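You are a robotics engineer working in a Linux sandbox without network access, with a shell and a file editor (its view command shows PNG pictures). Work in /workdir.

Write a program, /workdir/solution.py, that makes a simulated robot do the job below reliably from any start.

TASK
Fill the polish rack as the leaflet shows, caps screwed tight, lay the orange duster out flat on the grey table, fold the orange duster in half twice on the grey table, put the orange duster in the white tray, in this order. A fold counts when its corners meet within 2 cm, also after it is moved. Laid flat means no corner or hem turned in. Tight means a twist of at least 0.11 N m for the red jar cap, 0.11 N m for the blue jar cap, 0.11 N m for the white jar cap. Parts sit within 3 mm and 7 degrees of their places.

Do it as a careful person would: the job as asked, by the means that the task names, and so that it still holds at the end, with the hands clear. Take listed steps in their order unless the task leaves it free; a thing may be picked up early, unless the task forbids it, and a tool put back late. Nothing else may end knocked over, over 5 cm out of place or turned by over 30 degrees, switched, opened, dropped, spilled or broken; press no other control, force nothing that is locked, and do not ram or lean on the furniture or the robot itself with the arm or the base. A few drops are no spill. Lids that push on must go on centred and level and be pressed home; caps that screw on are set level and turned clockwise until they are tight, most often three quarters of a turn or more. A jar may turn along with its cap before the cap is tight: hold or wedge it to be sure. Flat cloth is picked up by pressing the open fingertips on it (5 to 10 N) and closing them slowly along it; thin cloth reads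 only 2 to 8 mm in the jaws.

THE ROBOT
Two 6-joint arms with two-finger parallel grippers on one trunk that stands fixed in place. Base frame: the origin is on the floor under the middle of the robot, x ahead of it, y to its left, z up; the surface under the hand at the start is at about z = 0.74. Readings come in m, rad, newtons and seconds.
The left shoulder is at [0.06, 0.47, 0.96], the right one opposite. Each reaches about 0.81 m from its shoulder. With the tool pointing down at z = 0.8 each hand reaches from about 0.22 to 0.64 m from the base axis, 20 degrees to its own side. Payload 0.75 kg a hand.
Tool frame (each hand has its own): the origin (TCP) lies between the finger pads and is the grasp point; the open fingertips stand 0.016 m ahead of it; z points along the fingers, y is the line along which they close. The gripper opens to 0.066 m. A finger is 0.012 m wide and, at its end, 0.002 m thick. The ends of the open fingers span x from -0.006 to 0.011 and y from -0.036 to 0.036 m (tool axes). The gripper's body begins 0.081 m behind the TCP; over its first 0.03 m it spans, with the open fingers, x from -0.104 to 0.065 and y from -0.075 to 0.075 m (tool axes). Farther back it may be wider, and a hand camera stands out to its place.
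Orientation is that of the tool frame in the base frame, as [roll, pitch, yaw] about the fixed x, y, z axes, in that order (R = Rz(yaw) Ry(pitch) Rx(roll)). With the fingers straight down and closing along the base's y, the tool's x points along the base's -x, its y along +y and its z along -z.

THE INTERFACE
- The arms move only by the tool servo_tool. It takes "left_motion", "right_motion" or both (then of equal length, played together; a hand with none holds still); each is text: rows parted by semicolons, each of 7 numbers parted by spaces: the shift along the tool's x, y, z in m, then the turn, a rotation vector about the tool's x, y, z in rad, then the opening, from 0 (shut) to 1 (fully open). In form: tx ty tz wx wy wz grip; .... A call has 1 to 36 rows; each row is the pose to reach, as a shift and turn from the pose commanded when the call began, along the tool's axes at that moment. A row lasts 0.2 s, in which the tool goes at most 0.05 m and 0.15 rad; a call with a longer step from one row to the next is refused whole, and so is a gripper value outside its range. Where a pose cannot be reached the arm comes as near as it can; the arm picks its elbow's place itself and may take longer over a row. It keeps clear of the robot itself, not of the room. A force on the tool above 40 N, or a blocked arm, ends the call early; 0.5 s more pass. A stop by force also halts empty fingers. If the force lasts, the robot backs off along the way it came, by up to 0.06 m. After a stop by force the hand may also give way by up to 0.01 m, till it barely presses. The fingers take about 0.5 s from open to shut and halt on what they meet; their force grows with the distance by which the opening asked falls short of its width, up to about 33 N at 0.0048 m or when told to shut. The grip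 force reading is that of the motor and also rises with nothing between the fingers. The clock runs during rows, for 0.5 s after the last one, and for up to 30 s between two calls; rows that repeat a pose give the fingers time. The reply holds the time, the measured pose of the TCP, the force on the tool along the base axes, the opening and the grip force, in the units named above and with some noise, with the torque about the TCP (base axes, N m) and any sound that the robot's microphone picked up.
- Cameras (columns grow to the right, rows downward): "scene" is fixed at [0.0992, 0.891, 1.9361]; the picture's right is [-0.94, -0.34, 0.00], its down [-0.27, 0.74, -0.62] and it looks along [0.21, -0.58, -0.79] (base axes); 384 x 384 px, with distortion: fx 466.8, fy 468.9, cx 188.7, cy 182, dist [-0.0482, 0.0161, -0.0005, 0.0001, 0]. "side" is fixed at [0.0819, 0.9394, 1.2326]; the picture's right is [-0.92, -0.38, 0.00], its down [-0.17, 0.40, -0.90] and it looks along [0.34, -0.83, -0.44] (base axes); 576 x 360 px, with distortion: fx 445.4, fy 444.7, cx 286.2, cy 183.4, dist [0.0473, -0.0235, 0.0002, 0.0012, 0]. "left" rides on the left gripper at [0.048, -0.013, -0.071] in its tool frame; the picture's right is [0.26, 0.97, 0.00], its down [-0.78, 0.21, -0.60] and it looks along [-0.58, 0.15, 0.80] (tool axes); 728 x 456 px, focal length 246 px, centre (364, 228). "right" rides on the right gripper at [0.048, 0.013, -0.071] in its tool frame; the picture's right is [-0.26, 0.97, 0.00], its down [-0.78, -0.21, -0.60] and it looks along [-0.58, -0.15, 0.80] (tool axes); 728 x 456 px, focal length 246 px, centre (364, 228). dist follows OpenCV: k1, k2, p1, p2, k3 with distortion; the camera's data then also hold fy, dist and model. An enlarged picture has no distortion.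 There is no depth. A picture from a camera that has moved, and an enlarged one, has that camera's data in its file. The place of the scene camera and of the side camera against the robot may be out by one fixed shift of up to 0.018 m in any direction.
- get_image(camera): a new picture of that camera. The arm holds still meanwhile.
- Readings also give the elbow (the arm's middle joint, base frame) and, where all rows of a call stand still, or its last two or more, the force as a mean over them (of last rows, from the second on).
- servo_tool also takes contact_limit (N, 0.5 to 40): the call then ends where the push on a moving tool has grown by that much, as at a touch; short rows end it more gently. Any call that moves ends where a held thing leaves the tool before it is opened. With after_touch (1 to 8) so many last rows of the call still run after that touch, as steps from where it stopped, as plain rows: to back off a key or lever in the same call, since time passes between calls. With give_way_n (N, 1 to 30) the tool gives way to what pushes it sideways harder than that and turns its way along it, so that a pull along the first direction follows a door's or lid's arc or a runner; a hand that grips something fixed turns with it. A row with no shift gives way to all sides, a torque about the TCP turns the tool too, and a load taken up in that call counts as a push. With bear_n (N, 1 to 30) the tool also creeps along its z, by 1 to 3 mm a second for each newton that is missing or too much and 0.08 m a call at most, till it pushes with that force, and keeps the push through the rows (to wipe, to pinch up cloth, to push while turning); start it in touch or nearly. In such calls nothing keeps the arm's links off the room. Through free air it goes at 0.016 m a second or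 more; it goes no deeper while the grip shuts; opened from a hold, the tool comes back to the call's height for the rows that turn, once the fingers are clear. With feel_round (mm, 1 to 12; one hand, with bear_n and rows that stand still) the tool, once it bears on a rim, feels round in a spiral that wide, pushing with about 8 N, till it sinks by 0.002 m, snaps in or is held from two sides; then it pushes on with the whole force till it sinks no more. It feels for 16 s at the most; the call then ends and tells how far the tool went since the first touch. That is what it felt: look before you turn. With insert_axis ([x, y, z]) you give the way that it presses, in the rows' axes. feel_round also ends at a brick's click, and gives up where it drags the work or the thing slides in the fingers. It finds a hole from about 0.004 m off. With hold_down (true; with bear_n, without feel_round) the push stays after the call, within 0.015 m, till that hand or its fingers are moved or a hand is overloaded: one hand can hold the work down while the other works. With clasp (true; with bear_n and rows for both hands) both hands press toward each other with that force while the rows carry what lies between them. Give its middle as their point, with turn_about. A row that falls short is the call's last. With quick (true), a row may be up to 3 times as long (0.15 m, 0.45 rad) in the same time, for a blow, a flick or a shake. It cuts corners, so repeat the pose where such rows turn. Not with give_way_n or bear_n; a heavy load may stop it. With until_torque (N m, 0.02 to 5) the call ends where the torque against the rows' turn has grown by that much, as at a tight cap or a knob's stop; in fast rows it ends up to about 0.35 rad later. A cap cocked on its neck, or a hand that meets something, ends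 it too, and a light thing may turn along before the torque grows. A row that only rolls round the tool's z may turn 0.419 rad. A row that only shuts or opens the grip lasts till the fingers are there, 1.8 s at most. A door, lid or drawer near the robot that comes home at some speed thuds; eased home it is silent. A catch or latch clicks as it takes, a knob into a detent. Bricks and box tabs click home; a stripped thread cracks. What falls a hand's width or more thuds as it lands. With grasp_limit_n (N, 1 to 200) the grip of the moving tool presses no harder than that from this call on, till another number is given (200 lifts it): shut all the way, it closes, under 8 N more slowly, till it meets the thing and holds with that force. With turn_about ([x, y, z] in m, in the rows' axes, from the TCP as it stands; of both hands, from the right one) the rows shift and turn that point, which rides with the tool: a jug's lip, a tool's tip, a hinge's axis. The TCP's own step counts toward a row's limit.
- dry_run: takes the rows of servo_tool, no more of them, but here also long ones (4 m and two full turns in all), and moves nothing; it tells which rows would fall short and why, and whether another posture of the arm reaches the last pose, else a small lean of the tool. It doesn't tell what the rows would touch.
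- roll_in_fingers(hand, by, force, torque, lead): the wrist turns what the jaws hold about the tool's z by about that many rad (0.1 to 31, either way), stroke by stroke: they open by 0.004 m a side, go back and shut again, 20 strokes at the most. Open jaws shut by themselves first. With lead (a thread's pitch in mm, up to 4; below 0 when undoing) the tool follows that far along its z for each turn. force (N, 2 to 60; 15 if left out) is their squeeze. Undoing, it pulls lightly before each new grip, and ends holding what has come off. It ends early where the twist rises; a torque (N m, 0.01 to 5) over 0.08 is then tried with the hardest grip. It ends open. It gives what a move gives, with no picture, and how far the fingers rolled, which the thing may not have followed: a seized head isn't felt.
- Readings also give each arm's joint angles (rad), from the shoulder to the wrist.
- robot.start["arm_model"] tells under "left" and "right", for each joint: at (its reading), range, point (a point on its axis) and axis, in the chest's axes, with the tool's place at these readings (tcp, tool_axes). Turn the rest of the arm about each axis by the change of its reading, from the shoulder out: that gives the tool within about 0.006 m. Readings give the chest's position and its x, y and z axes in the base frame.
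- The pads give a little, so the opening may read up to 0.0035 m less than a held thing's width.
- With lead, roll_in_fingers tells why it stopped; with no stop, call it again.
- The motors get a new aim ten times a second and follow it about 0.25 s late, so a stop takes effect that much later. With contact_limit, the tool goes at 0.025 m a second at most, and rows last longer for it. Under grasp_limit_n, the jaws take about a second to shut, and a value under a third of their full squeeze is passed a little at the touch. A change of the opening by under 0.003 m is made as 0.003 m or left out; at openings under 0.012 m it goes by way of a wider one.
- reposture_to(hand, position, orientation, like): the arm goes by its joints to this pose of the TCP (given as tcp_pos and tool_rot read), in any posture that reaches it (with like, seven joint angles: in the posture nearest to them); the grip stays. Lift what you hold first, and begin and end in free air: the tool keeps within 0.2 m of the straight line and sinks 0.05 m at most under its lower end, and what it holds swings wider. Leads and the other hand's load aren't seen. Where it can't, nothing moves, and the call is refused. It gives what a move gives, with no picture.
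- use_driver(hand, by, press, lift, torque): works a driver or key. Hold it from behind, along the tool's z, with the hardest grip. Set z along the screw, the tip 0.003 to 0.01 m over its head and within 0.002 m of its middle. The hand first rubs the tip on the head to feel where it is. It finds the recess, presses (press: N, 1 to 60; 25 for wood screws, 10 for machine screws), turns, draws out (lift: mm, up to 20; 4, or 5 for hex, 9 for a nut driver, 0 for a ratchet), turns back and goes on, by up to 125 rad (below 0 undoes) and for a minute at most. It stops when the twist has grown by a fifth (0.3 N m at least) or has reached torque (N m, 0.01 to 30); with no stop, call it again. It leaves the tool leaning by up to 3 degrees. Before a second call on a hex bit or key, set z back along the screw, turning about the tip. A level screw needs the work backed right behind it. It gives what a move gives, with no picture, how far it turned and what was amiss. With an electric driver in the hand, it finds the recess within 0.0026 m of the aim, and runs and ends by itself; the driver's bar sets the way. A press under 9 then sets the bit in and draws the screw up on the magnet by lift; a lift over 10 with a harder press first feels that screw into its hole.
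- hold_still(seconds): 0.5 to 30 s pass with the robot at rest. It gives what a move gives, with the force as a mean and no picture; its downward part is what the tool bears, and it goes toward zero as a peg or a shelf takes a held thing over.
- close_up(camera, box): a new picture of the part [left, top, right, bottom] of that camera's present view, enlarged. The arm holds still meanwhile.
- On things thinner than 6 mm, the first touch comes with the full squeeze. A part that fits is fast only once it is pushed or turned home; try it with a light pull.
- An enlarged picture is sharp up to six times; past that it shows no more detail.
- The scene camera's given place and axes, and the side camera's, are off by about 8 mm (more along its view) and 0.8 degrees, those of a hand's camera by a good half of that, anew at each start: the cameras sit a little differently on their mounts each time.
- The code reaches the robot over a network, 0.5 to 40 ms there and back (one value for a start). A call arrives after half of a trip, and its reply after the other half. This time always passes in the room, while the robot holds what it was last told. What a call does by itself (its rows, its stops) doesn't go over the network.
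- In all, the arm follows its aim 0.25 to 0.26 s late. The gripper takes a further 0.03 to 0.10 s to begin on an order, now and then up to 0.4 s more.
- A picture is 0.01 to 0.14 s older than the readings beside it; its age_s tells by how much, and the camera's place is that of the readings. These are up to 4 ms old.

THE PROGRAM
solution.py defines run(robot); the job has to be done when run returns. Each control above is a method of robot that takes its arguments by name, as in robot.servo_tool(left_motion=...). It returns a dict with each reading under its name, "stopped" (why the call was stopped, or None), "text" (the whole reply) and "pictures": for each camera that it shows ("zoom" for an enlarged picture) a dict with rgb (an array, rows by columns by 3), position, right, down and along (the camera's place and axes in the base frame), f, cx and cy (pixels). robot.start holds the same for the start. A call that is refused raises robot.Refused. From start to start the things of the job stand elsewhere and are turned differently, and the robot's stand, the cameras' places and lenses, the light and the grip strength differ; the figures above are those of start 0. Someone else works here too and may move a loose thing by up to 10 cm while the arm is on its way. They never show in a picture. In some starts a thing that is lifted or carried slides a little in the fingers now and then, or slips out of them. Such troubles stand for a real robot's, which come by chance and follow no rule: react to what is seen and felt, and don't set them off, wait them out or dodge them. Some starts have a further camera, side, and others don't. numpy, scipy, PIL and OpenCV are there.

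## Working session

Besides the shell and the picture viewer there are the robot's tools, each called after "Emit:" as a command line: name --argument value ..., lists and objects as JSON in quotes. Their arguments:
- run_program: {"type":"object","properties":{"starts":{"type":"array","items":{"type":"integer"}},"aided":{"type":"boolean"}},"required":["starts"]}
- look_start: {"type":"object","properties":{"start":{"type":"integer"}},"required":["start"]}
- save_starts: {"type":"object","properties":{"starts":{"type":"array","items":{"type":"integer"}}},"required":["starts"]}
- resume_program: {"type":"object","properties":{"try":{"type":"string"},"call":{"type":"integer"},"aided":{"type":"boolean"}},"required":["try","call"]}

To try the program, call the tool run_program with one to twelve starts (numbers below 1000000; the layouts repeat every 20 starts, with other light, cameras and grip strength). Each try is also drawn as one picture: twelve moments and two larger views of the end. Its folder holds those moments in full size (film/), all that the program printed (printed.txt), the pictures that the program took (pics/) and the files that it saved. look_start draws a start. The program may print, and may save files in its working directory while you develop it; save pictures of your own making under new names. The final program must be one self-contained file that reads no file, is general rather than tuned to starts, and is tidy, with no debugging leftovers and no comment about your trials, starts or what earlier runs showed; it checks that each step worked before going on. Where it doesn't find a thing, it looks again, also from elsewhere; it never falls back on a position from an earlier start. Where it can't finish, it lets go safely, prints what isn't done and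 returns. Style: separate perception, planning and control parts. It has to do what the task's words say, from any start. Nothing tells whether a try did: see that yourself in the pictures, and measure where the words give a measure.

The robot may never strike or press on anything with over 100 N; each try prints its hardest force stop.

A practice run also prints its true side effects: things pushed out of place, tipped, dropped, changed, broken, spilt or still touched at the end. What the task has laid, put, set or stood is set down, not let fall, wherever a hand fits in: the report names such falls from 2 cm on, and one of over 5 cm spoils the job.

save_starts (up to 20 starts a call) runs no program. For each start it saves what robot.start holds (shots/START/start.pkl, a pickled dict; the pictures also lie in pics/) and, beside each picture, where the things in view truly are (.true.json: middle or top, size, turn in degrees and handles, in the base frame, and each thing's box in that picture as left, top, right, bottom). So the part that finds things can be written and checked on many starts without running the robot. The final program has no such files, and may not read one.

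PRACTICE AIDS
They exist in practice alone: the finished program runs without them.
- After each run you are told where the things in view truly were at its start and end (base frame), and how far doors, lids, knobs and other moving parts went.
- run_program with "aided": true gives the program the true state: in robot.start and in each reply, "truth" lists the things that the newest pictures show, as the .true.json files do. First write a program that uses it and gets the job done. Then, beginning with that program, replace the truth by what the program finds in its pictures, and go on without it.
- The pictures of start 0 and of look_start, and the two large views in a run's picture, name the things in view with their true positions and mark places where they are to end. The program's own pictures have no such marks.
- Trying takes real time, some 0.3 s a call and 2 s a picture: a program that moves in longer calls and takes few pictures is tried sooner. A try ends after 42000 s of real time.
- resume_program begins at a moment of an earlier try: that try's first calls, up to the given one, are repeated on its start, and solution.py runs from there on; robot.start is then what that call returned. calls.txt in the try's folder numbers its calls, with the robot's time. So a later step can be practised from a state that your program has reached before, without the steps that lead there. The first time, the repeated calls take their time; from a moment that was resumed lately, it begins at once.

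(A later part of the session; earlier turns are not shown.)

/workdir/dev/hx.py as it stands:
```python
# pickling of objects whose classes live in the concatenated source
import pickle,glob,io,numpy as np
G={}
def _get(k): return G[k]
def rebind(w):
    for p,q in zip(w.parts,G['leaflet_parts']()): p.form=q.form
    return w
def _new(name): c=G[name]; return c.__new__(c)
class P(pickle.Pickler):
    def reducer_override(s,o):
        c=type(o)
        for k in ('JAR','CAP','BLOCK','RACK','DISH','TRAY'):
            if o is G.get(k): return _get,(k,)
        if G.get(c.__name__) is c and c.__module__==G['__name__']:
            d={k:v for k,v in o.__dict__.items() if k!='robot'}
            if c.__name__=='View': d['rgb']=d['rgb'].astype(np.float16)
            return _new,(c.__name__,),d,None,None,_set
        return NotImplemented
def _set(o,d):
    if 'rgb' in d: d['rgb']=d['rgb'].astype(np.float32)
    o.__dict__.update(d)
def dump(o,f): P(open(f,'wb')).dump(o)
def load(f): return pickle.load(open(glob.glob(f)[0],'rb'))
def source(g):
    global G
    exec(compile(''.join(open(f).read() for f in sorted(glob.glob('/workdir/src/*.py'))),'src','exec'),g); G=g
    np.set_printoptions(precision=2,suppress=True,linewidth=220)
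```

```bash
cd /workdir && cp dev/final_v120.py solution.py && sync && ls && cat build.py && cat src/i_ways.py
```

```text
build.py
data
dev
exp
l.sh
lc.sh
o.sh
pics
runs
shots
solution.py
src
start0
view
#!/usr/bin/env python
# usage: build.py [exp file] [NAME=value ...]   (no exp file: final build)
import sys,glob
src=''.join(open(f).read() for f in sorted(glob.glob('/workdir/src/*.py'))).rstrip('\n')+'\n'
if len(sys.argv)>1:
    src+='\n'+open('/workdir/dev/harness.py').read()+'\n'+''.join('%s=%r\n'%tuple(a.split('=',1)) for a in sys.argv[2:])+open('/workdir/exp/%s.py'%sys.argv[1]).read()
open('/workdir/solution.py','w').write(src)
compile(src,'solution.py','exec')
# The pinch for the first fold is askew, which leaves the upper half a little to the left, as the second fold needs it.
RIDGE_WIDTH, RIDGE_SKEW = 0.046, 0.17
# The pinch for the second fold is this far from the far hem.
END_WIDTH, END_INSET = 0.054, 0.05
PINCH_WIDTH = 0.042
SCOOP_TILT = 0.75
# The hands' way when they lay the duster down, as distance to go and height: its lower hem is dragged out first.
DRAW = [(0.275, 0.235), (0.235, 0.215), (0.19, 0.19), (0.15, 0.15), (0.11, 0.11), (0.075, 0.075), (0.04, 0.04), (0.0, 0.016)]
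# The same for the duster that hangs from its middle line, with the hands' lean.
DRAW_DOUBLED = [(0.2, 0.146, 0.21), (0.16, 0.124, 0.32), (0.11, 0.096, 0.42), (0.07, 0.071, 0.56), (0.035, 0.043, 0.7), (0.0, 0.016, 0.7)]
# The way of the folded duster's crease over the tray, as distance before the tray's middle and height.
TOW = [(0.14, 0.08), (0.09, 0.085), (0.05, 0.085), (0.015, 0.075), (-0.018, 0.055), (-0.051, 0.024)]


def line_legs(front, starts):
    """Lifts the duster in one hand, then lays it down in a line that runs away from the robot."""
    (arm, start), = starts.items()
    tip, yaw = tip_of(start), yaw_of(start)

    def over(x, z):
        place = front + [x + 0.01, arm.sense * (0.08 - 0.55 * x), z]
        return place, easy_yaw(arm, yaw, place), UPRIGHT

    return [{arm: [(at_height(tip, TABLE + z), easy_yaw(arm, yaw, tip), UPRIGHT) for z in (0.2, 0.38)] + [over(0.03, 0.38)]},
            {arm: [over(*step) for step in ((0.05, 0.3), (0.1, 0.22), (0.15, 0.14), (0.21, 0.07), (0.26, 0.035))]}]


def hem_legs(front, length, offset, starts):
    """Lifts the duster by a hem and draws the hands `length` apart, then lays it down toward the robot.

    The hands are `offset` to the left of the hem's middle.
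    """
    left, right = map(tip_of, starts.values())
    span, middle = left - right, (left + right) / 2
    turn, height = wrap(np.pi / 2 - bearing(span)), 0.29 if abs(offset) < 0.01 else 0.33

    def waypoint(arm, centre, share=1.0, landing=0.0):
        yaw, toward = yaw_of(starts[arm]), arm.sense * heading(bearing(span) + share * turn)
        twist = wrap(np.pi / 2 - yaw - turn, np.pi) + 0.2 * arm.sense
        gap = norm(span) + min(1, 3 * share) * max(0, length - norm(span))
        lean = (0.35 * share + 4 * max(0, 0.21 - gap)) * toward + landing * (0.65 * heading(0.2 * arm.sense) - 0.35 * toward)
        return centre - gap / 2 * toward, yaw + share * turn + (share + landing) / 2 * twist, lean

    end = front + [0.014, offset, 0]
    run = min(within_reach(arm, waypoint(arm, end + [0.3, 0, height])[0])[0] for arm in starts) - end[0]
    rise = end + [run, 0, height] - middle
    lift = [(middle + rise * [share ** 2, share ** 2, np.sin(share * np.pi / 2)], share) for share in np.arange(1, 8) / 7]
    draw = [(end + [x * run / 0.3, 0, z], 1, min(1, 1.15 - 4 * x)) for x, z in DRAW]
    return [{arm: [waypoint(arm, *step) for step in leg] for arm in starts} for leg in (lift, draw)]


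def ridge_legs(end, starts):
    """Lifts the duster by its middle line, then lays both halves down with that line at `end`."""
    left, right = map(tip_of, starts.values())

    def waypoint(arm, x, z, lean):
        yaw = yaw_of(starts[arm])
        return end + [x, -arm.sense * norm(left - right) / 2, z], yaw + wrap(np.pi / 2 - yaw, np.pi), lean * X + 0.3 * arm.sense * Y

    return [{arm: [(at_height(tip_of(start), TABLE + z), yaw_of(start), lean_of(start)) for z in (0.03, 0.11, 0.15)]
             + [waypoint(arm, 0.2, 0.16, 0.21)] for arm, start in starts.items()},
            {arm: [waypoint(arm, *step) for step in DRAW_DOUBLED] for arm in starts}]


def end_legs(way, back, corner, onward, starts):
    """Lifts the end of the duster that lies along `way` and draws it `back`, then takes it over to the other end's corner."""
    (arm, start), = starts.items()
    tip, yaw, lean = tip_of(start), yaw_of(start), lean_of(start)
    end = at_height(corner + (END_INSET + 0.004) * np.cross(Z, onward) - 0.048 * onward, TABLE + 0.022)
    turn = wrap(bearing(onward) - bearing(way))

    def waypoint(share):
        rise = 0.1 * (np.sin(np.pi * share) if share < 0.5 else 2 * np.sqrt(share * (1 - share)))
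        return (1 - share) * (tip - back) + share * end + rise * Z, yaw + share * turn, (1 - share) * lean - share * 0.6 * onward

    return [{arm: [(tip + step, yaw, lean) for step in (0.04 * Z, 0.065 * Z - 0.4 * back, 0.08 * Z - back + 0.03 * way)]},
            {arm: [waypoint(share) for share in (0.3, 0.45, 0.6, 0.7, 0.8, 0.9, 0.96)]}, {arm: [waypoint(1)]}]


def shove_legs(turn, end, starts):
    """Turns the fingertips where they press, while they begin to slide to a point."""
    (arm, start), = starts.items()
    tip, yaw = at_height(tip_of(start), end[2]), yaw_of(start)
    return [{arm: [(tip + share ** 2 * (end - tip), yaw + turn * min(1, 1.8 * share), UPRIGHT) for share in np.arange(1, 8) / 7]}]


def tow_legs(tray, trail, starts):
    """Lifts the folded duster's crease and draws it over the tray's left wall, so that the duster never hangs."""
    (arm, start), = starts.items()
    tip, yaw = at_height(tip_of(start), TABLE), yaw_of(start)
    back = square_to(tray, Y)
    lane, turn = at_height(tray[:3, 3] - 0.01 * np.cross(Z, back), TABLE), wrap(bearing(back) - bearing(trail))
    return [{arm: [(tip + 0.04 * Z, yaw, SCOOP_TILT * trail)]
             + [(lane + y * back + z * Z, yaw + turn, SCOOP_TILT * back) for y, z in TOW if y < (tip - lane) @ back]}]


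def hem_pinches(arms, spread, boxes):
    """Pairs of places on the crumpled duster that the hands can pinch, the best first.

    Each comes as the hands' options, how far apart to draw them, and how far left of the hem's middle they then are.
    """
    found = []
    for (merit, handles, length), sense in itertools.product(spread.handle_pairs()[:8], (1, -1)):
        span = sense * (handles[0][0] - handles[1][0])
        turn, own = abs(wrap(np.pi / 2 - bearing(span))), dict(zip(arms, handles[::sense]))
        tips = {arm: inner - PINCH_WIDTH / 2 * inward for arm, (inner, inward, _) in own.items()}
        with contextlib.suppress(Setback):
            if turn < 1.8:
                options = {arm: pinch_stances(arm, *own[arm], PINCH_WIDTH, boxes + fences(arm, tips), (0, 0.15)) for arm in arms}
                cost = sum(min(cost for cost, _ in stances) for stances in options.values())
                offset = 0 if length else sense * max(0, 0.225 - norm(span)) / 2
                found.append((merit * np.exp(-0.2 * cost - 0.08 * turn), options, length, offset))
    return [plan[1:] for plan in sorted(found, key=lambda plan: -plan[0])]
```

```bash
cd /workdir && cat src/l_cloth_job.py
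```

```text
MAT_SIZE = (0.27, 0.29, MAT - TABLE)
CORNER_GAP = 0.02


class DusterWork:
    """Lays the duster out flat between the mat and the dish, folds it twice and puts it in the tray."""

    def __init__(self, bench):
        self.bench, self.body = bench, bench.body
        self.left, self.right = self.arms = bench.body.arms
        self.mat = self.edge = self.front = self.homes = self.trail = None
        self.chance = np.random.default_rng(0)

    def boxes(self):
        placed = [(self.bench.rack, RACK_SIZE), (self.bench.rack @ pose(position=POCKET_X * X), (0.052, 0.25, 0.071)),
                  (self.mat, MAT_SIZE), (self.bench.dish, DISH.size), (self.bench.tray, TRAY.size)]
        return [box for box in placed if box[0] is not None]

    def zone(self):
        return along_outline(rectangle(self.front[0] + SIDE / 2, self.front[1], 0.32, 0.3, TABLE), 0.05)[0]

    def free_corner(self):
        """Where the table's near edge meets the line of the mat's right edge."""
        for side, aside in itertools.product((None, X, -Y), (0.23, 0.3)):
            start = at_height(self.bench.rack[:3, 3], TABLE) - [0.13, aside - 0.04, 0]
            view = self.bench.view_of(self.left, start + rectangle(-0.06, 0.02, 0.24, 0.2, 0), side)
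            runs = [bare_run(view, start, direction) for direction in (-X, Y)]
            if None not in runs and 0.05 < runs[0] < 0.3 and runs[1] < aside - 0.04:
                return start + [-runs[0], runs[1], 0]
        raise Setback("the free part of the table was not found")

    def slide(self, pattern, frame, goal):
        """Takes the dish or the tray by its right wall and slides it to a goal; returns where it then stands."""
        for _ in range(3):
            ahead = heading(wrap(bearing(frame[:3, 0]), 2 * np.pi / pattern.turns))
            turn = wrap(bearing(goal[:3, 0]) - bearing(ahead), 2 * np.pi / pattern.turns)
            if norm((goal - frame)[:2, 3]) < 0.018 and abs(turn) < 0.09:
                break
            motion = pose(rot(turn * Z), at_height(goal[:3, 3] - rot(turn * Z) @ frame[:3, 3], 0))
            inward = np.cross(Z, ahead)
            inner = at_height(frame[:3, 3] - (pattern.size[1] / 2 - 0.018) * inward - 0.078 * ahead, TABLE + 0.011)
            hold = min(pinch_stances(self.right, inner, inward, 0, 0.032, [], motion=motion), key=lambda option: option[0])[1]
            self.hover({self.right: hold}, 0.06, 0.032)
            self.body.move({self.right: hold}, speed=0.06, rest=1)
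            self.body.set_grip([self.right], 0, grasp_limit_n=25)
            self.body.move({self.right: shifted(hold, 0.004 * Z)}, speed=0.03, pressing=True)
            self.body.move({self.right: shifted(motion @ hold, 0.004 * Z)}, speed=0.06, turn_rate=0.25, pressing=True)
            self.body.move({self.right: motion @ hold}, speed=0.03, rest=1, pressing=True)
            self.body.set_grip([self.right], 0.024)
            self.withdraw({self.right: UPRIGHT})
            frame = self.bench.locate(pattern, goal[:3, 3])
        return frame

    def draw_tray_near(self):
        """Slides the tray to just behind the dish, where the right hand reaches well."""
        near = pose(rot(-0.1 * Z), [apply(self.bench.dish, DISH.box())[:, 0].max() + 0.132, self.bench.dish[1, 3], TABLE])
        self.bench.tray = self.slide(TRAY, self.bench.locate(TRAY, self.bench.tray[:3, 3]), near)

    def make_room(self):
        """Finds the place for the duster, and slides the dish and the tray aside if that is too narrow."""
        self.edge, mat_side = self.free_corner()[:2]
        self.mat = pose(position=[self.edge + 0.21, mat_side + MAT_SIZE[1] / 2, TABLE])
        self.bench.dish = self.bench.locate(DISH, self.bench.dish[:3, 3])
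        self.bench.tray = self.bench.locate(TRAY, [self.edge + 0.39, mat_side - 0.52, TABLE])
        self.homes = self.bench.dish, self.bench.tray
        left_side = min(mat_side, 0.23)
        x, y = self.bench.dish[:2, 3]
        if apply(self.bench.dish, DISH.box())[:, 1].max() > left_side - 0.375:
            aside = pose(position=[min(x, self.edge + 0.135), left_side - 0.4 - DISH.size[1] / 2, TABLE])
            self.bench.dish = self.slide(DISH, self.bench.dish, aside)
        if apply(self.bench.tray, TRAY.box())[:, 1].max() > left_side - 0.375:
            self.draw_tray_near()
        y = left_side - 0.2
        farthest = min(arm.shoulder[0] + np.sqrt(0.67 ** 2 - (abs(y - arm.shoulder[1]) - SIDE / 2) ** 2) for arm in self.arms)
        self.front = np.array([max(self.edge + 0.045, min(0.33, farthest - SIDE)), y, TABLE])

    def put_back(self):
        """Slides the tray and the dish to where they stood."""
        dish, tray = self.homes
        self.bench.tray = self.slide(TRAY, self.bench.locate(TRAY, self.bench.tray[:3, 3]), tray)
        self.bench.dish = self.slide(DISH, self.bench.locate(DISH, self.bench.dish[:3, 3]), dish)
        if max(norm((frame - home)[:2, 3]) for frame, home in zip((self.bench.dish, self.bench.tray), self.homes)) > 0.04:
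            raise Setback("the dish or the tray is not back in its place")

    def survey(self, points=None, z=TABLE + THICKNESS):
        """The duster's outline, from views of both hands, until all of it has been seen."""
        points, views = self.zone() if points is None else points, []
        for arm in [self.right, self.left] * 3:
            if norm((np.mean(points, axis=0) - arm.shoulder)[:2]) < 0.78:
                views.append(self.bench.view_of(arm, points))
            spread = Spread(views, z) if views else None
            if spread is None or spread.area < 0.1 * SIDE ** 2:
                points = along_outline(rectangle(self.front[0] + 0.2, 0.25 * arm.sense, 0.4, 0.5, TABLE), 0.06)[0]
            elif len(views) > 1 and not len(spread.unseen):
                return spread
            else:
                points = np.vstack([spread.unseen[::3], spread.outline[::100 if len(spread.unseen) else 20]])
        if spread.area < 0.1 * SIDE ** 2:
            raise Setback("the duster was not found")
        return spread

    def glide(self, ways, **options):
        """Takes the fingertips through waypoints, and goes on after a slip if the hands still hold the duster."""
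        routes = {arm: route for arm, (_, route) in plan_ways({arm: arm.tool for arm in ways}, ways, self.boxes()).items()}
        if any(route is None for route in routes.values()):
            raise Setback("the hands cannot go their way")
        for _ in range(3):
            stopped = self.body.trace(routes, **options)
            if not stopped:
                return
            if "left the tool" not in stopped:
                break
            self.check_hold(ways)
            passed = np.argmin(sum(norm(route - arm.joints) for arm, route in routes.items()))
            routes = {arm: route[passed:] for arm, route in routes.items()}
        raise Setback("a move with the duster was cut short")

    def carry(self, legs, speed):
        for leg in legs:
            self.check_hold(leg)
            self.glide(leg, speed=speed, rest=2)

    def withdraw(self, aways):
        """Takes the hands up and a little to the side."""
        self.glide({arm: [(tip_of(arm.tool) + step, yaw_of(arm.tool), lean_of(arm.tool))
                          for step in (0.015 * away + 0.02 * Z, 0.025 * away + 0.08 * Z)] for arm, away in aways.items()}, speed=0.12)

    def hover(self, goals, height=0.06, opening=FULL_OPENING):
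        others = {arm: parking(arm) for arm in self.arms if arm not in goals}
        self.body.move({arm: shifted(frame, height * Z) for arm, frame in goals.items()} | others, grip=opening / FULL_OPENING)

    def pinch(self, goals, width, depth, thickest, roll=0.0):
        """Presses the open fingertips down and closes them slowly along the cloth, with a roll; returns the hands' poses."""
        self.hover(goals)
        goals = {arm: shifted(frame, (TABLE - apply(frame, [[0, y, FINGERTIP] for y in (-width / 2, width / 2)])[:, 2].min()) * Z)
                 for arm, frame in goals.items()}
        self.body.move({arm: shifted(frame, 0.03 * Z) for arm, frame in goals.items()}, speed=0.1, grip=width / FULL_OPENING)
        self.body.move({arm: shifted(frame, 0.012 * Z) for arm, frame in goals.items()}, speed=0.08, rest=1)
        for arm, frame in goals.items():
            self.body.line_up(arm, FINGERTIP * Z, tip_of(frame), -Z, 0.0015)
        self.body.move({arm: shifted(frame, -depth * Z) for arm, frame in goals.items()}, speed=0.05, rest=1, pressing=True)
        gaps = [*np.arange(width - 0.008, 0.012, -0.008), 0, 0]
        closing = [[0, 0, 0, 0, 0, roll * min(1, (width - gap) / (width - 0.018)), gap / FULL_OPENING] for gap in gaps]
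        if self.body.servo({arm: closing for arm in goals}, grasp_limit_n=FULL_FORCE)["stopped"]:
            self.body.set_grip(list(goals), 0)
        self.check_hold(goals, thickest)
        return {arm: arm.tool for arm in goals}

    def check_hold(self, arms, thickest=0.03):
        for arm in arms:
            if not 0.0012 < arm.opening < thickest:
                raise Setback(f"the {arm.side} hand has no good hold of the duster")

    def let_go(self):
        """Lowers what the hands hold onto the free part of the table, opens them and lifts them clear."""
        holding = [arm for arm in self.arms if arm.grip == 0 and arm.opening > 0.0012 and tip_of(arm.tool)[2] > TABLE + 0.05]
        places = {arm: self.front + [0.14, -0.1 * arm.sense, 0] for arm in holding}
        with contextlib.suppress(Setback):
            if holding:
                self.glide({arm: [(at_height(place, z), easy_yaw(arm, yaw_of(arm.tool), place), UPRIGHT)
                                  for z in (tip_of(arm.tool)[2], TABLE + 0.045)] for arm, place in places.items()}, speed=0.12)
        self.body.set_grip(self.arms, 0.045)
        for arm in self.arms:
            with contextlib.suppress(Setback):
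                if tip_of(arm.tool)[2] < TABLE + 0.08:
                    self.withdraw({arm: -0.5 * arm.sense * Y})

    def open_on_table(self, aways, rise=0.004, opening=0.035):
        """Opens the hands that have laid the duster down, and draws them away."""
        self.body.move({arm: shifted(arm.tool, rise * Z) for arm in aways}, speed=0.02, grip=opening / FULL_OPENING, rest=2)
        self.withdraw(aways)

    def draw_out(self, arm):
        """Lifts the duster by the one hand that holds it, and lays it down in a line."""
        self.carry(line_legs(self.front, {arm: arm.tool}), 0.17)
        self.open_on_table({arm: UPRIGHT})

    def take_from(self, box, attempt):
        """Takes the duster out of the dish or the tray, if it lies there; later attempts reach deeper, nearer its middle."""
        heap = Spread([self.bench.view_of(self.right, apply(box, DISH.box(0.04)))], TABLE + 0.03)
        if heap.area < 0.05 * SIDE ** 2 or np.abs(apply(inv(box), heap.centre)[:2]).max() > 0.11:
            return False
        outward = heap.outline[np.argmax(norm(heap.outline - heap.centre))] - heap.centre
        local = np.clip(apply(inv(box), heap.centre + 0.4 * 0.6 ** attempt * outward), -0.062, 0.062)
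        tip = at_height(apply(box, local), TABLE + max(0.005, 0.011 - 0.003 * attempt))
        options = pinch_stances(self.right, tip, np.cross(outward, Z), 0.8, 0, self.boxes()[:2])
        goals = {self.right: min(options, key=lambda option: option[0])[1]}
        self.hover(goals, 0.09, 0.05)
        self.body.move(goals, speed=0.06, pressing=True)
        self.body.set_grip([self.right], 0, 4, grasp_limit_n=FULL_FORCE)
        self.draw_out(self.right)
        return True

    def shake_open(self, spread, misses):
        """Pinches the top layer with one hand, so that any folds fall open, and draws the duster out from there."""
        indices, likeness = spread.tips()
        tips = spread.at(indices[np.argsort(misses * self.chance.random(len(indices)) - likeness)])
        places = [spread.centre + share * (tip - spread.centre) for share in (self.chance.uniform(0.45, 0.7), 0.3) for tip in tips]
        pile = min(0.016, THICKNESS * SIDE ** 2 / spread.area)
        for place in filter(spread.covers, [*places, spread.centre]):
            arm = min(self.arms, key=lambda arm: norm(arm.shoulder - place))
            inward = heading(bearing(spread.centre - place) + misses * self.chance.uniform(-1, 1))
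            try:
                options = pinch_stances(arm, at_height(place + PINCH_WIDTH / 2 * inward, TABLE), inward, 1.0, PINCH_WIDTH, self.boxes())
            except Setback:
                continue
            self.pinch({arm: min(options, key=lambda option: option[0])[1]}, PINCH_WIDTH, min(0.006, 0.01 + 0.002 * misses - pile), 0.04)
            return self.draw_out(arm)
        raise Setback("the duster lies out of reach")

    def lay_by_hem(self, spread, misses):
        """Lifts the duster by a hem in both hands, lets it hang out, and draws it onto the table; tells whether it could."""
        for options, length, offset in hem_pinches(self.arms, spread, self.boxes())[misses:misses + 4]:
            legs_from = functools.partial(hem_legs, self.front, length, offset)
            try:
                goals = choose_hold(options, legs_from, self.boxes())
            except Setback:
                continue
            self.carry(legs_from(self.pinch(goals, PINCH_WIDTH, 0.005, 0.014)), 0.13)
            self.open_on_table({arm: -heading(0.2 * arm.sense) for arm in goals})
            return True
        return False

    def crease_place(self):
        """Where the crease of the first fold is laid."""
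        return np.array([max(0.345, self.edge + 0.045), self.front[1] + 0.028, TABLE])

    def ridge_hold(self, spread):
        """The poses that pinch up the duster's middle line; None unless it lies flat on the bare table, within reach."""
        if not spread.is_flat() or clearance(spread.outline, self.boxes()) < 0.004 or spread.outline[:, 0].min() < self.edge:
            return None
        far_left, far_right, near_left, near_right = corners = spread.corners()
        leftward = unit(far_left + near_left - far_right - near_right)
        away = np.cross(leftward, Z)
        tips = {arm: at_height(corners.mean(axis=0) - 0.001 * away - 0.105 * arm.sense * leftward, TABLE) for arm in self.arms}
        closing = rot(-RIDGE_SKEW * Z) @ away
        try:
            options = {arm: pinch_stances(arm, tip + RIDGE_WIDTH / 2 * closing, closing, 0, RIDGE_WIDTH, self.boxes() + fences(arm, tips))
                       for arm, tip in tips.items()}
            return choose_hold(options, functools.partial(ridge_legs, self.crease_place()), self.boxes())
        except Setback:
            return None

    def spread_out(self, folded):
        """Takes the duster from where it is and lays it out again and again; returns the hold for folding it, once it is flat."""
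        boxes, misses, stalls, area = [self.bench.dish], 0, 0, 0.0
        for _ in range(60):
            try:
                if boxes and self.take_from(boxes[0], misses):
                    misses = 0
                boxes = []
                spread = self.survey()
                hold = self.ridge_hold(spread)
                if hold:
                    return hold
                stalls, area = (stalls + 1) * (abs(spread.area - area) < 0.04 * SIDE ** 2), spread.area
                boxes = [box for box in (self.bench.dish, self.bench.tray) if np.abs(apply(inv(box), spread.centre)[:2]).max() < 0.1]
                if boxes:
                    continue
                stuck = (folded and area < 0.7 * SIDE ** 2) or stalls >= (2 if area < 0.95 * SIDE ** 2 else 5)
                if stuck or not self.lay_by_hem(spread, misses):
                    self.shake_open(spread, misses)
                    folded, stalls = False, 0
                misses = 0
            except Setback as setback:
                print(f"Trying again, as {setback}.")
                misses += 1
                self.let_go()
        raise Setback("the duster would not lie flat")

    def fold_once(self, hold):
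        """Pinches up the middle line with both hands, so that the halves hang side by side, and lays them down."""
        crease = self.crease_place()
        self.carry(ridge_legs(crease, self.pinch(hold, RIDGE_WIDTH, 0.005, 0.012, -RIDGE_SKEW)), 0.1)
        self.open_on_table({arm: -X for arm in hold})
        strip = self.survey(along_outline(rectangle(crease[0] + SIDE / 4, crease[1], 0.18, 0.3, TABLE), 0.05)[0], TABLE + 2 * THICKNESS)
        if not strip.is_rectangle(0.131, SIDE, 0.016):
            raise Setback("the first fold is not true")
        return strip

    def far_left_corner(self, expected):
        """The far left corner of the folded duster and the way its far hem runs, as the left hand sees them."""
        around = expected + rectangle(-0.06, -0.02, 0.2, 0.14, 0)
        for side in (Y, None):
            self.body.move({self.left: vantage(self.left, around, side)}, grip=1, rest=1)
            end = Spread([self.body.look(self.left)], TABLE + 0.007).left_end(expected)
            if end is not None:
                self.body.move({self.left: parking(self.left)})
                return end
        raise Setback("the left end of the duster is not where it was")

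    def fold_twice(self, strip):
        """Pinches the right end, draws the duster toward that arm's side, and takes this end over to the other one."""
        arm, (far_left, far_right, near_left, near_right) = self.right, strip.corners()
        way = unit(far_left + near_left - far_right - near_right)
        hem = strip.edge(far_right + END_INSET * np.cross(Z, way), way)
        room = strip.centre[1] - apply(self.bench.dish, DISH.box())[:, 1].max()
        back = np.clip(room - 0.065, 0, 0.16) * way
        legs_from = functools.partial(end_legs, way, back, far_left - back, way)
        options = {arm: pinch_stances(arm, at_height(hem + 0.044 * way, TABLE), way, 0, END_WIDTH, self.boxes(), (0.12, 0.3, 0.2))}
        starts = self.pinch(choose_hold(options, legs_from, self.boxes()), END_WIDTH, 0.005, 0.013)
        self.carry(legs_from(starts)[:1], 0.1)
        corner, onward = self.far_left_corner(far_left - back)
        self.carry(end_legs(way, back, corner, onward, starts)[1:], 0.1)
        self.open_on_table({arm: onward})
        self.trail = np.cross(onward, Z)
        return self.survey_stack(corner - SIDE / 4 * (onward + self.trail))

    def shove(self, start, turn, end, width=0.05):
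        """Presses the open fingertips lightly on the folded duster, turns it and slides it to a place."""
        arm, legs_from = self.right, functools.partial(shove_legs, turn, end)
        options = {arm: pinch_stances(arm, start, heading(arm.bearing_to(end) - turn + np.pi / 2), 0, 0, self.boxes()[:3])}
        goals = choose_hold(options, legs_from, self.boxes())
        self.hover(goals, 0.05, width)
        self.body.move({arm: shifted(goals[arm], 0.013 * Z)}, speed=0.08, rest=1)
        self.body.move(goals, speed=0.03, rest=1, pressing=True)
        self.glide(legs_from(goals)[0], speed=0.08, rest=1, pressing=True)
        self.withdraw({arm: UPRIGHT})

    def scoop(self, frame, crease):
        """Slides the lower fingertip along the table under a crease, while the upper one comes down on top."""
        arm, width, across = self.right, 0.056, frame[:3, 1] * np.sign(frame[2, 1])
        frame = shifted(frame, crease - 0.008 * self.trail + width / 2 * across - tip_of(frame))
        self.hover({arm: frame}, 0.05, width)
        self.body.move({arm: shifted(frame, 0.012 * Z)}, speed=0.08, rest=1)
        self.body.line_up(arm, FINGERTIP * Z, tip_of(frame), -Z, 0.0015)
        self.body.move({arm: shifted(frame, -0.003 * Z)}, speed=0.04, rest=1, pressing=True)
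        sliding = [(0.033 * share * self.trail - share * (width - 0.02) / 2 * across, width - share * (width - 0.02))
                   for share in np.minimum(np.arange(1, 9) / 7, 1)]
        for steps in (sliding, [(0.0055 * across, 0)] * 3):
            rows = [[*(shift @ frame[:3, :3]), 0, 0, 0, gap / FULL_OPENING] for shift, gap in steps]
            self.body.servo({arm: rows}, grasp_limit_n=FULL_FORCE)

    def tow(self, stack):
        """Scoops the duster up by the crease of its first fold, and draws it into the tray."""
        arm, legs_from = self.right, functools.partial(tow_legs, self.bench.tray, self.trail)
        crease = at_height(stack.edge(stack.centre - SIDE / 4 * self.trail, self.trail), TABLE)
        options = pinch_stances(arm, crease + 0.013 * self.trail + 0.019 * Z, self.trail, 0, 0, self.boxes(), (SCOOP_TILT, 0.65, 0.55))
        self.scoop(choose_hold({arm: options}, legs_from, self.boxes())[arm], crease)
        self.carry(legs_from({arm: arm.tool}), 0.06)
        self.trail = square_to(self.bench.tray, Y)
        self.open_on_table({arm: -self.trail}, 0.01, 0.04)

    def side_view(self, target, azimuth, lowest):
        """An enlarged picture of a point from low down at one side."""
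        for swing, arm in itertools.product((0, 0.2, -0.2), sorted(self.arms, key=lambda arm: norm(target + 0.2 * heading(azimuth) - arm.shoulder))):
            frame = low_vantage(arm, target, azimuth + swing, self.boxes(), lowest)
            if frame is not None:
                self.hover({arm: frame})
                self.body.move({arm: frame}, rest=2)
                view = self.body.look(arm, target + rectangle(0, 0, 0.06, 0.06, 0.008), 0.005)
                self.body.move({arm: shifted(frame, 0.06 * Z)})
                return view
        raise Setback("the duster's corners cannot be seen from the side")

    def corner_gap(self, stack, lowest):
        """How far apart the four corners of the folded duster lie, seen from two sides; infinite if they do not show."""
        outward = self.trail + np.cross(Z, self.trail)
        corner = stack.outline[np.argmax(stack.outline @ outward)] - 0.004 * outward - 0.002 * Z
        return layer_gap([self.side_view(corner, bearing(self.trail) + turn, lowest) for turn in (0.35, 1.92)], corner, outward)

    def survey_stack(self, place, z=TABLE):
        stack = self.survey(along_outline(rectangle(*place[:2], 0.2, 0.2, z), 0.04)[0], z + 3 * THICKNESS)
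        self.trail = stack.axis(self.trail)
        if not stack.is_rectangle(0.13, 0.13, 0.022):
            raise Setback("the folded duster is not square")
        return stack

    def bring_beside_tray(self, stack):
        """Slides the folded duster to the left of the tray, with the crease of its first fold toward the tray."""
        self.draw_tray_near()
        place = self.bench.tray[:3, 3] + [-0.04, 0.265, 0]
        place[0] = min(place[0], self.right.shoulder[0] + np.sqrt(0.66 ** 2 - (place[1] - self.right.shoulder[1]) ** 2))
        for _ in range(4):
            turn, off = wrap(np.pi / 2 - 0.1 - bearing(self.trail)), norm((stack.centre - place)[:2])
            if abs(turn) < 0.2 and off < 0.02:
                break
            self.shove(at_height(stack.centre, TABLE + 0.011), turn, at_height(place, TABLE + 0.011))
            trail, self.trail = self.trail, rot(turn * Z) @ self.trail
            stack = self.survey_stack(place)
            if off > 0.1 and norm((stack.centre - place)[:2]) > 0.8 * off:
                self.trail = stack.axis(trail)
        return stack

    def put_away(self, stack):
        self.tow(stack)
        self.bench.tray = self.bench.locate(TRAY, self.bench.tray[:3, 3])
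        stack = self.survey_stack(self.bench.tray[:3, 3], TABLE + 0.004)
        if np.abs(apply(inv(self.bench.tray), stack.outline)[:, :2]).max() > TRAY.size[0] / 2 - 0.003:
            raise Setback("the duster is not within the tray's walls")
        return stack

    def fold_and_put_away(self):
        """Does the three steps in their order, and begins anew with laying out whenever one of them goes wrong.

        The corners are to meet with a millimetre to spare, less after many attempts. The last attempts put away any fold.
        """
        for attempt in range(24):
            allowed = min(CORNER_GAP - 0.001 + 0.00006 * attempt, CORNER_GAP) if attempt < 21 else np.inf
            hold = self.spread_out(attempt > 0)
            try:
                stack = self.bring_beside_tray(self.fold_twice(self.fold_once(hold)))
                on_table = self.corner_gap(stack, 0.35)
                if on_table > allowed + 0.0003:
                    raise Setback("its corners do not meet")
                in_tray = self.corner_gap(self.put_away(stack), 0.45)
                if in_tray > allowed:
                    raise Setback("its corners came apart on the way into the tray")
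                return max(on_table - 0.0003, in_tray) <= CORNER_GAP
            except Setback as setback:
                print(f"Laying the duster out again, as {setback}.")
                self.let_go()
        return False

    def finish(self):
        self.make_room()
        try:
            if not self.fold_and_put_away():
                raise Setback("the duster would not stay folded with its corners together")
        finally:
            self.let_go()
            self.put_back()
```

```bash
cd /workdir && cat exp/w1.py && echo ------- && cat exp/r3.py && echo ------- && cat exp/lg.py && echo ------- && cat dev/harness.py
```

```text
# no rack; several lay profiles for the first fold within one hold
exec(open('/workdir/exp/lg.py').read())
MINUTES=25
RackWork.fill=lambda w:None
DusterWork.put_back=lambda w:None
BASE=list(DRAW_DOUBLED)
def LR(w):
    w.body.look(w.right); C=C4()[D.order]; return 'L',I(C[1]-C[0]),'R',I(C[2]-C[3]),'depth',I([C[0,0]-tip_of(w.left.tool)[0],C[3,0]-tip_of(w.right.tool)[0]]),[float(mm(a.opening)) for a in w.arms]
PROF=dict(A=[.21,.32,.42,.56,.7,.7],B=[.7]*6,C=[1.1,1.1,1.1,1.0,.9,.7],D=[-.2,-.2,0,.2,.5,.7])
def again(w):
    for attempt in range(2):
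        hold=w.spread_out(attempt>0); D.stage='f1'; w.order=D.order; w.sp=hold; checkpoint('flat%d'%D.n,w)
        try:
            st=w.pinch(hold,RIDGE_WIDTH,.005,.012,-RIDGE_SKEW); lift,lay=ridge_legs(w.crease_place(),st); w.carry([lift],.1); say('hang',*LR(w))
            for k,name in enumerate('ACBDAC' if attempt else 'CABDC'):
                way={a:[(p,y,l*X+.3*a.sense*Y) for (p,y,_),l in zip(lay[a],PROF[name])] for a in lay}
                if k:
                    w.carry([{a:[(lay[a][-1][0]+[x,0,z],lay[a][0][1],l*X+.3*a.sense*Y) for x,z,l in((.02,.06,.4),(.09,.125,.2),(.2,.15,.2))] for a in lay}],.1); say(' hang',*LR(w)[:4])
                w.carry([{a:[(way[a][0][0]+.016*Z,*way[a][0][1:])] for a in way},{a:way[a][:3] for a in way}],.1); mid=[describe(a.tool) for a in w.arms]; m=LR(w)[:4]
                w.carry([{a:way[a][3:] for a in way}],.1); say(name,mid,*m,'|',*LR(w))
            w.open_on_table({arm:-X for arm in hold}); w.survey(along_outline(rectangle(w.crease_place()[0]+SIDE/4,w.crease_place()[1],.18,.3,TABLE),.05)[0],TABLE+.008)
            C=C4()[D.order]
            for c,az in((C[3],-np.pi/2),):
                with contextlib.suppress(Setback):
                    t=at_height(c-.07*X,TABLE+.006); f=low_vantage(w.right,t,az,w.boxes(),.35)
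                    if f is not None: w.hover({w.right:f}); w.body.move({w.right:f},rest=2); v=w.body.look(w.right,t+rectangle(0,0,.15,.02,.008),.005); cv2.imwrite('side%d.png'%attempt,v.rgb[...,::-1]); w.hover({w.right:f})
        except Setback as e: say('FAIL',D.stage,e); w.let_go()
    return True
DusterWork.fold_and_put_away=again
def main(robot):
    begin(robot)
    try: job(robot)
    except Cap: say('cap')
-------
# whole job; the cloth sequence again and again with random settings until the soft cap, then put_back
exec(open('/workdir/exp/lg.py').read())
SOFT=globals().get('SOFT',120); MINUTES=SOFT+30
def again(w):
    global RIDGE_SKEW,ASIDE
    rng=np.random.default_rng(start_no())
    for attempt in range(40):
        late=lambda:time.time()-D.t0>60*SOFT
        RIDGE_SKEW=rng.choice([.15,.25]); ASIDE=rng.choice([.002,.005])
        note('par',[RIDGE_SKEW,ASIDE*1000]); hold=w.spread_out(attempt>0); say('par',np.round(D.rec['par'],3).tolist())
        try:
            stack=w.bring_beside_tray(w.fold_twice(w.fold_once(hold)))
            if w.corner_gap(stack,.35)>.0215 and not late(): raise Setback('table gate')
            w.corner_gap(w.put_away(stack),.45); say('DONE',offs()); flush('done')
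            if time.time()-D.t0>60*(SOFT-12): return True
        except Setback as e: say('FAIL',D.stage,e); flush(e); w.let_go()
DusterWork.fold_and_put_away=again
_pb=DusterWork.put_back
def put_back(w):
    global MINUTES
    MINUTES+=30; D.stage='back'; _pb(w); say('BACK',offs())
DusterWork.put_back=put_back
def main(robot):
    begin(robot)
    try: job(robot)
    except Cap: say('cap')
-------
# compact logging of the whole job
import json
def start_no():
    import re; return int(re.search(r'start(\d+)',os.getcwd()).group(1))
_print=print
def print(*a,**k): _print(*a,**k) if k else say('PRINT',*a)
def I(x): return np.round(np.asarray(x)*1000).astype(int).tolist()
def fl(F): return '%s y%.0f'%(mm(F[:2,3]),dg(bearing(F[:3,0])))
def describe(T): return 'y%.0f l%.0f>%.0f'%(dg(yaw_of(T)),dg(norm(lean_of(T))),dg(bearing(T[:3,2])))
def C4(): return np.array(D.truth['orange duster']['own_corners'])
def ordered(C): c=C.mean(0); return C[[np.argmax((C-c)@d) for d in ([1,1,0],[1,-1,0],[-1,1,0],[-1,-1,0])]]
_Spread=Spread.__init__
def _init(s,views,*a,**k): _Spread(s,views,*a,**k); D.views=views
Spread.__init__=_init
for kv in globals().get('P','').split(','):
    if kv: globals()[kv.split('=')[0]]=float(kv.split('=')[1])
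D.order=None; D.stage='spread'; D.rec={}
def has_truth(): return 'orange duster' in D.truth
def label():
    C=C4(); o=np.argsort(-C[:,1]); L=sorted(o[:2],key=lambda i:C[i,2]); R=sorted(o[2:],key=lambda i:C[i,2]); return [L[0],L[1],R[1],R[0]]
def label_flat():
    C=C4(); c=C.mean(0); return [int(np.argmax((C-c)@d)) for d in ([-1,1,0],[1,1,0],[1,-1,0],[-1,-1,0])]
def true_max(): C=C4(); return 1000*norm((C[:,None]-C)[...,:2]).max()
def offs():
    C=C4()[D.order]; d=C-C[0]; t=D.truth['orange duster']; r=unit((C.mean(0)-t['centre'])*[1,1,0]); out=rot(np.pi/4*Z)@r; side=rot(-np.pi/4*Z)@r
    return 'out',I(d@out)[1:],'side',I(d@side)[1:],'z',I(d[1:,2]),'MAX',round(true_max())
def note(key,value): D.rec[key]=value
def note_truth(key):
    if has_truth(): note(key,dict(n=D.n,C=C4()[D.order].tolist(),centre=list(D.truth['orange duster']['centre'])))
def _sv(sp,w,*a,**k):
    hx.dump((D.views,C4() if has_truth() else None,w,D.stage,D.order,a),'v/%04ds.spr'%D.n); c=sp.centre; h={'spread':.2,'f1':.16}.get(D.stage,.11)
    chart_png(D.views,sp,c[:2]-h,c[:2]+h,sp.outline[0,2]); r=(D.stage,'a%.2f'%(sp.area/SIDE**2))
    if D.stage=='spread':
        if has_truth(): D.order=label_flat(); note_truth('flat')
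        return r+((I(sp.spans()),) if sp.area>.93*SIDE**2 else ())
    if not has_truth(): return r+(I(sp.spans()),)
    note_truth(D.stage)
    if D.stage=='f1': C=C4()[D.order]; return r+('L',I(C[1]-C[0]),'R',I(C[2]-C[3]))
    return r+offs()
watch('survey',lambda *a,**k:_sv(*a,**k),DusterWork)
def stage(name,tag,ck=None):
    f=getattr(DusterWork,name)
    def g(w,*a):
        D.stage=tag
        if ck: w.sp=a[0] if a else None; w.order=D.order; checkpoint('%s%d'%(ck,D.n),w)
        return f(w,*a)
    setattr(DusterWork,name,g)
_say=say
def say(*a):
    if not (a[0] in('checkpoint',) or a[-1] is None): _say(*a)
stage('spread_out','spread','sp'); stage('fold_once','f1','flat'); stage('fold_twice','f2','strip'); stage('bring_beside_tray','shove','stack'); stage('tow','tow','staged')
def _pin(r,w,G,*a):
    o=[float(mm(x.opening)) for x in G]; note('pinch_'+D.stage,o); note('pose_'+D.stage,[describe(x.tool) for x in G]); return o
watch('pinch',_pin,DusterWork)
watch('slide',lambda r,w,p,f,g:(p.name,I((g-f)[:2,3]),'miss',I((r-g)[:2,3])),DusterWork)
watch('far_left_corner',lambda r,w,e:(note_truth('held'),note('target',[r[0].tolist(),r[1].tolist()]),I(r[0]-e)[:2],round(dg(bearing(r[1]))),float(mm(w.right.opening)))[2:],DusterWork)
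watch('make_room',lambda r,w:(I([w.edge,w.mat[1,3]-.145]),'front',I(w.front[:2]),'dish',fl(w.homes[0]),'tray',fl(w.homes[1])),DusterWork)
_oot=DusterWork.open_on_table
def _o(w,aw,*a):
    if D.stage!='spread': note('end_'+D.stage,[(describe(x.tool),I(tip_of(x.tool)-TABLE*Z),float(mm(x.opening))) for x in aw])
    _oot(w,aw,*a)
DusterWork.open_on_table=_o
def seat_line(w,p):
    if not D.truth: return None
    if p.form is not CAP: e=seat_error(p); return p.name[:6],e[0],round(wrap(e[1],90)),e[2]
    t=D.truth[p.name.replace('cap','jar cap')]; j=D.truth[p.pocket+' compound jar']; return p.name[:5],mm(np.subtract(t['centre'],j['centre'])),t['tilt']
_put=RackWork.put_in
def _pi(w,p):
    checkpoint('part%d'%D.n,w); _put(w,p); D.seats=getattr(D,'seats',[])+[seat_line(w,p)]
    if p is w.parts[-1]: say('SEATS',D.seats)
RackWork.put_in=_pi
class Cap(BaseException): pass
_cl=Body.call
def _capped(s,control,**kw):
    if time.time()-D.t0>60*globals().get('MINUTES',100) and D.stage=='spread' or time.time()-D.t0>60*globals().get('MINUTES',100)+600: raise Cap()
    r=_cl(s,control,**kw)
    for a in s.arms:
        q=r.get(a.side+'_joint angles')
        if q is not None and (np.abs(np.array(q)[JOINTS]-a.joints).max()>.15 or q[5]<.1): say('JOINTS',a.side,q,a.joints)
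    return r
Body.call=_capped
def flush(why=''):
    note('why',str(why)); open('rec.txt','a').write(json.dumps(D.rec,default=float)+'\n'); D.rec={}
_lg=layer_gap
def layer_gap(views,c,o):
    g=_lg(views,c,o); t=unit(rot(-np.pi/4*Z)@o); hx.dump((list(zip((20,110),views)),C4()[D.order] if has_truth() else None,c,t,D.stage),'v/%04di.ins'%D.n)
    say('GAP',D.stage,'%.1f'%(1000*g),'true %.1f'%true_max() if has_truth() else ''); note('gap_'+D.stage,min(99,1000*g)); return g
-------
import sys,time,os; sys.path.insert(0,'/workdir/dev')
import hx; hx.G=globals()
np.set_printoptions(precision=1,suppress=True,linewidth=220)
class D: n=0; clock=0; truth={}; t0=time.time(); f=open('out.txt','w'); reply=None; verbose=False; nv=0
def say(*a): print('[%d %.0fs/%.0f]'%(D.n,D.clock,time.time()-D.t0),*a,file=D.f,flush=True)
def mm(x): return np.round(np.asarray(x)*1000,1)
def dg(x): return np.round(np.degrees(x),1)
def diff(A,B): return '%s %s'%(mm(A[:3,3]-B[:3,3]),dg(rotvec(A[:3,:3]@B[:3,:3].T)))
_call=Body.call
def call(s,control,**kw):
    D.n+=1; r=_call(s,control,**kw); D.clock=r.get('clock',D.clock)
    if 'left_tcp_pos' in r: D.reply=r
    for t in r.get('truth') or []: D.truth[t['name']]=t
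    short=[k for k in r if 'short' in k]
    if r.get('stopped') or short or D.verbose: say('  call',control,{k:v for k,v in kw.items() if 'motion' not in k},r.get('stopped'),[(k,r[k]) for k in short])
    return r
Body.call=call
_play=Body.play
def play(s,routes,*a,**k):
    before={arm:(arm.joints.copy(),arm.lag.copy(),D.n) for arm in routes}; r=_play(s,routes,*a,**k)
    with open('moves.txt','a') as f:
        for arm,route in routes.items():
            if not r and not k.get('pressing') and D.n==before[arm][2]+1: print(int(arm.sense),*np.round(np.r_[before[arm][0],before[arm][1],route[-1],arm.joints,arm.lag,k.get('rest',0),len(route)],5),file=f)
    return r
Body.play=play
_look=Body.look
os.makedirs('v',exist_ok=True)
def look(s,*a,**k):
    v=_look(s,*a,**k); v.n=D.n; hx.dump(v,'v/%04d.pkl'%D.n); return v
Body.look=look
def snap(body,cam='scene',at=None,rad=.25):
    """dev picture from a fixed camera"""
    p=D.cams.get(cam) or D.cams['scene']; cam=cam if cam in D.cams else 'scene'
    if at is None: r=body.call('get_image',camera=cam); im=r['pictures'][cam]['rgb']
    else:
        d=np.array(at)-p['position']; z=d@p['along']; c=np.array([p['f']*(d@p['right'])/z+p['cx'],p['f']*(d@p['down'])/z+p['cy']]); q=p['f']*rad/z; H,W=p['rgb'].shape[:2]
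        try: r=body.call('close_up',camera=cam,box=[int(x) for x in (max(0,c[0]-q),max(0,c[1]-q*H/W),min(W,c[0]+q),min(H,c[1]+q*H/W))]); im=r['pictures']['zoom']['rgb']
        except Setback: return
    cv2.imwrite('v/%04d.png'%D.n,im[...,::-1])
def checkpoint(name,obj):
    hx.dump((obj,D.n,D.truth,D.cams),'ck_%s.pkl'%name); say('checkpoint',name,'at call',D.n)
def begin(robot):
    D.cams={k:v for k,v in robot.start['pictures'].items() if k in('scene','side')}
    for t in robot.start.get('truth') or []: D.truth[t['name']]=t
def restore(robot,run,name):
    obj,D.n,D.truth,D.cams=hx.load('/workdir/runs/%s*/ck_%s.pkl'%(run,name)); obj.body.robot=robot
    for a in obj.body.arms: a.friction=getattr(a,'friction',FRICTION); a.reversals=getattr(a,'reversals',np.zeros(6))
    return obj
def watch(name,show,owner=None):
    f=getattr(owner,name) if owner else globals()[name]
    def g(*a,**k):
        try: r=f(*a,**k)
        except Setback as e: say(name,'Setback',e); raise
        say(name,show(r,*a,**k)); return r
    if owner: setattr(owner,name,g)
    else: globals()[name]=g
def cloth_truth():
    d=D.truth.get('orange duster',{}); return (mm(d.get('own_corners',0)).astype(int).tolist(),'top',d.get('top_z'),'open',d.get('lies_open'))
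def chart_png(views,sp=None,lo=(.22,-.3),hi=(.75,.35),z=TABLE+.004,marks=()):
    ch=Chart(lo,hi,z,.001); im=np.zeros(ch.points.shape,np.float32)
    for v in views[::-1]: s=v.sees(ch.points); im[s]=(v.colours(ch.points)/v.white()*170)[s]
    im=np.clip(im,0,255).astype(np.uint8)
    if sp is not None: cv2.polylines(im,[ch.cells(sp.outline).astype(np.int32)],True,(0,255,0))
    for c in D.truth.get('orange duster',{}).get('own_corners',[]): cv2.circle(im,tuple(int(x) for x in ch.cells(c)),3,(0,0,255),-1)
    for c in marks: cv2.circle(im,tuple(int(x) for x in ch.cells(c)),4,(255,0,255),-1)
    cv2.imwrite('v/%04dc.png'%D.n,im.transpose(1,0,2)[::-1,::-1,::-1])
job=run
def run(robot):
    import traceback
    try: main(robot)
    except BaseException as e: say('EXC',repr(e)[:300],[(f.name,f.lineno) for f in traceback.extract_tb(e.__traceback__) if f.name not in('g','run','call','play')][-5:])
def part_truth(name):
    return [t for k,t in D.truth.items() if k.split()[0]==name.split()[0] and ('jar' in k or 'block' in k)][0]
def seat_error(p):
    t=part_truth(p.name); r=D.truth['beech polish rack']; c=apply(inv(rack_pose(*r['centre'][:2],np.radians(r['yaw']+90))),t['centre'])
    return mm(c-[POCKET_X,POCKETS[p.pocket],RACK_FLOOR+p.form.size[2]/2]),t['yaw']-r['yaw'],t['tilt'],{k:v for k,v in t.items() if k not in('name','box','centre','size','yaw','tilt','foot_top_z')},r['centre'][:2],r['yaw']
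```

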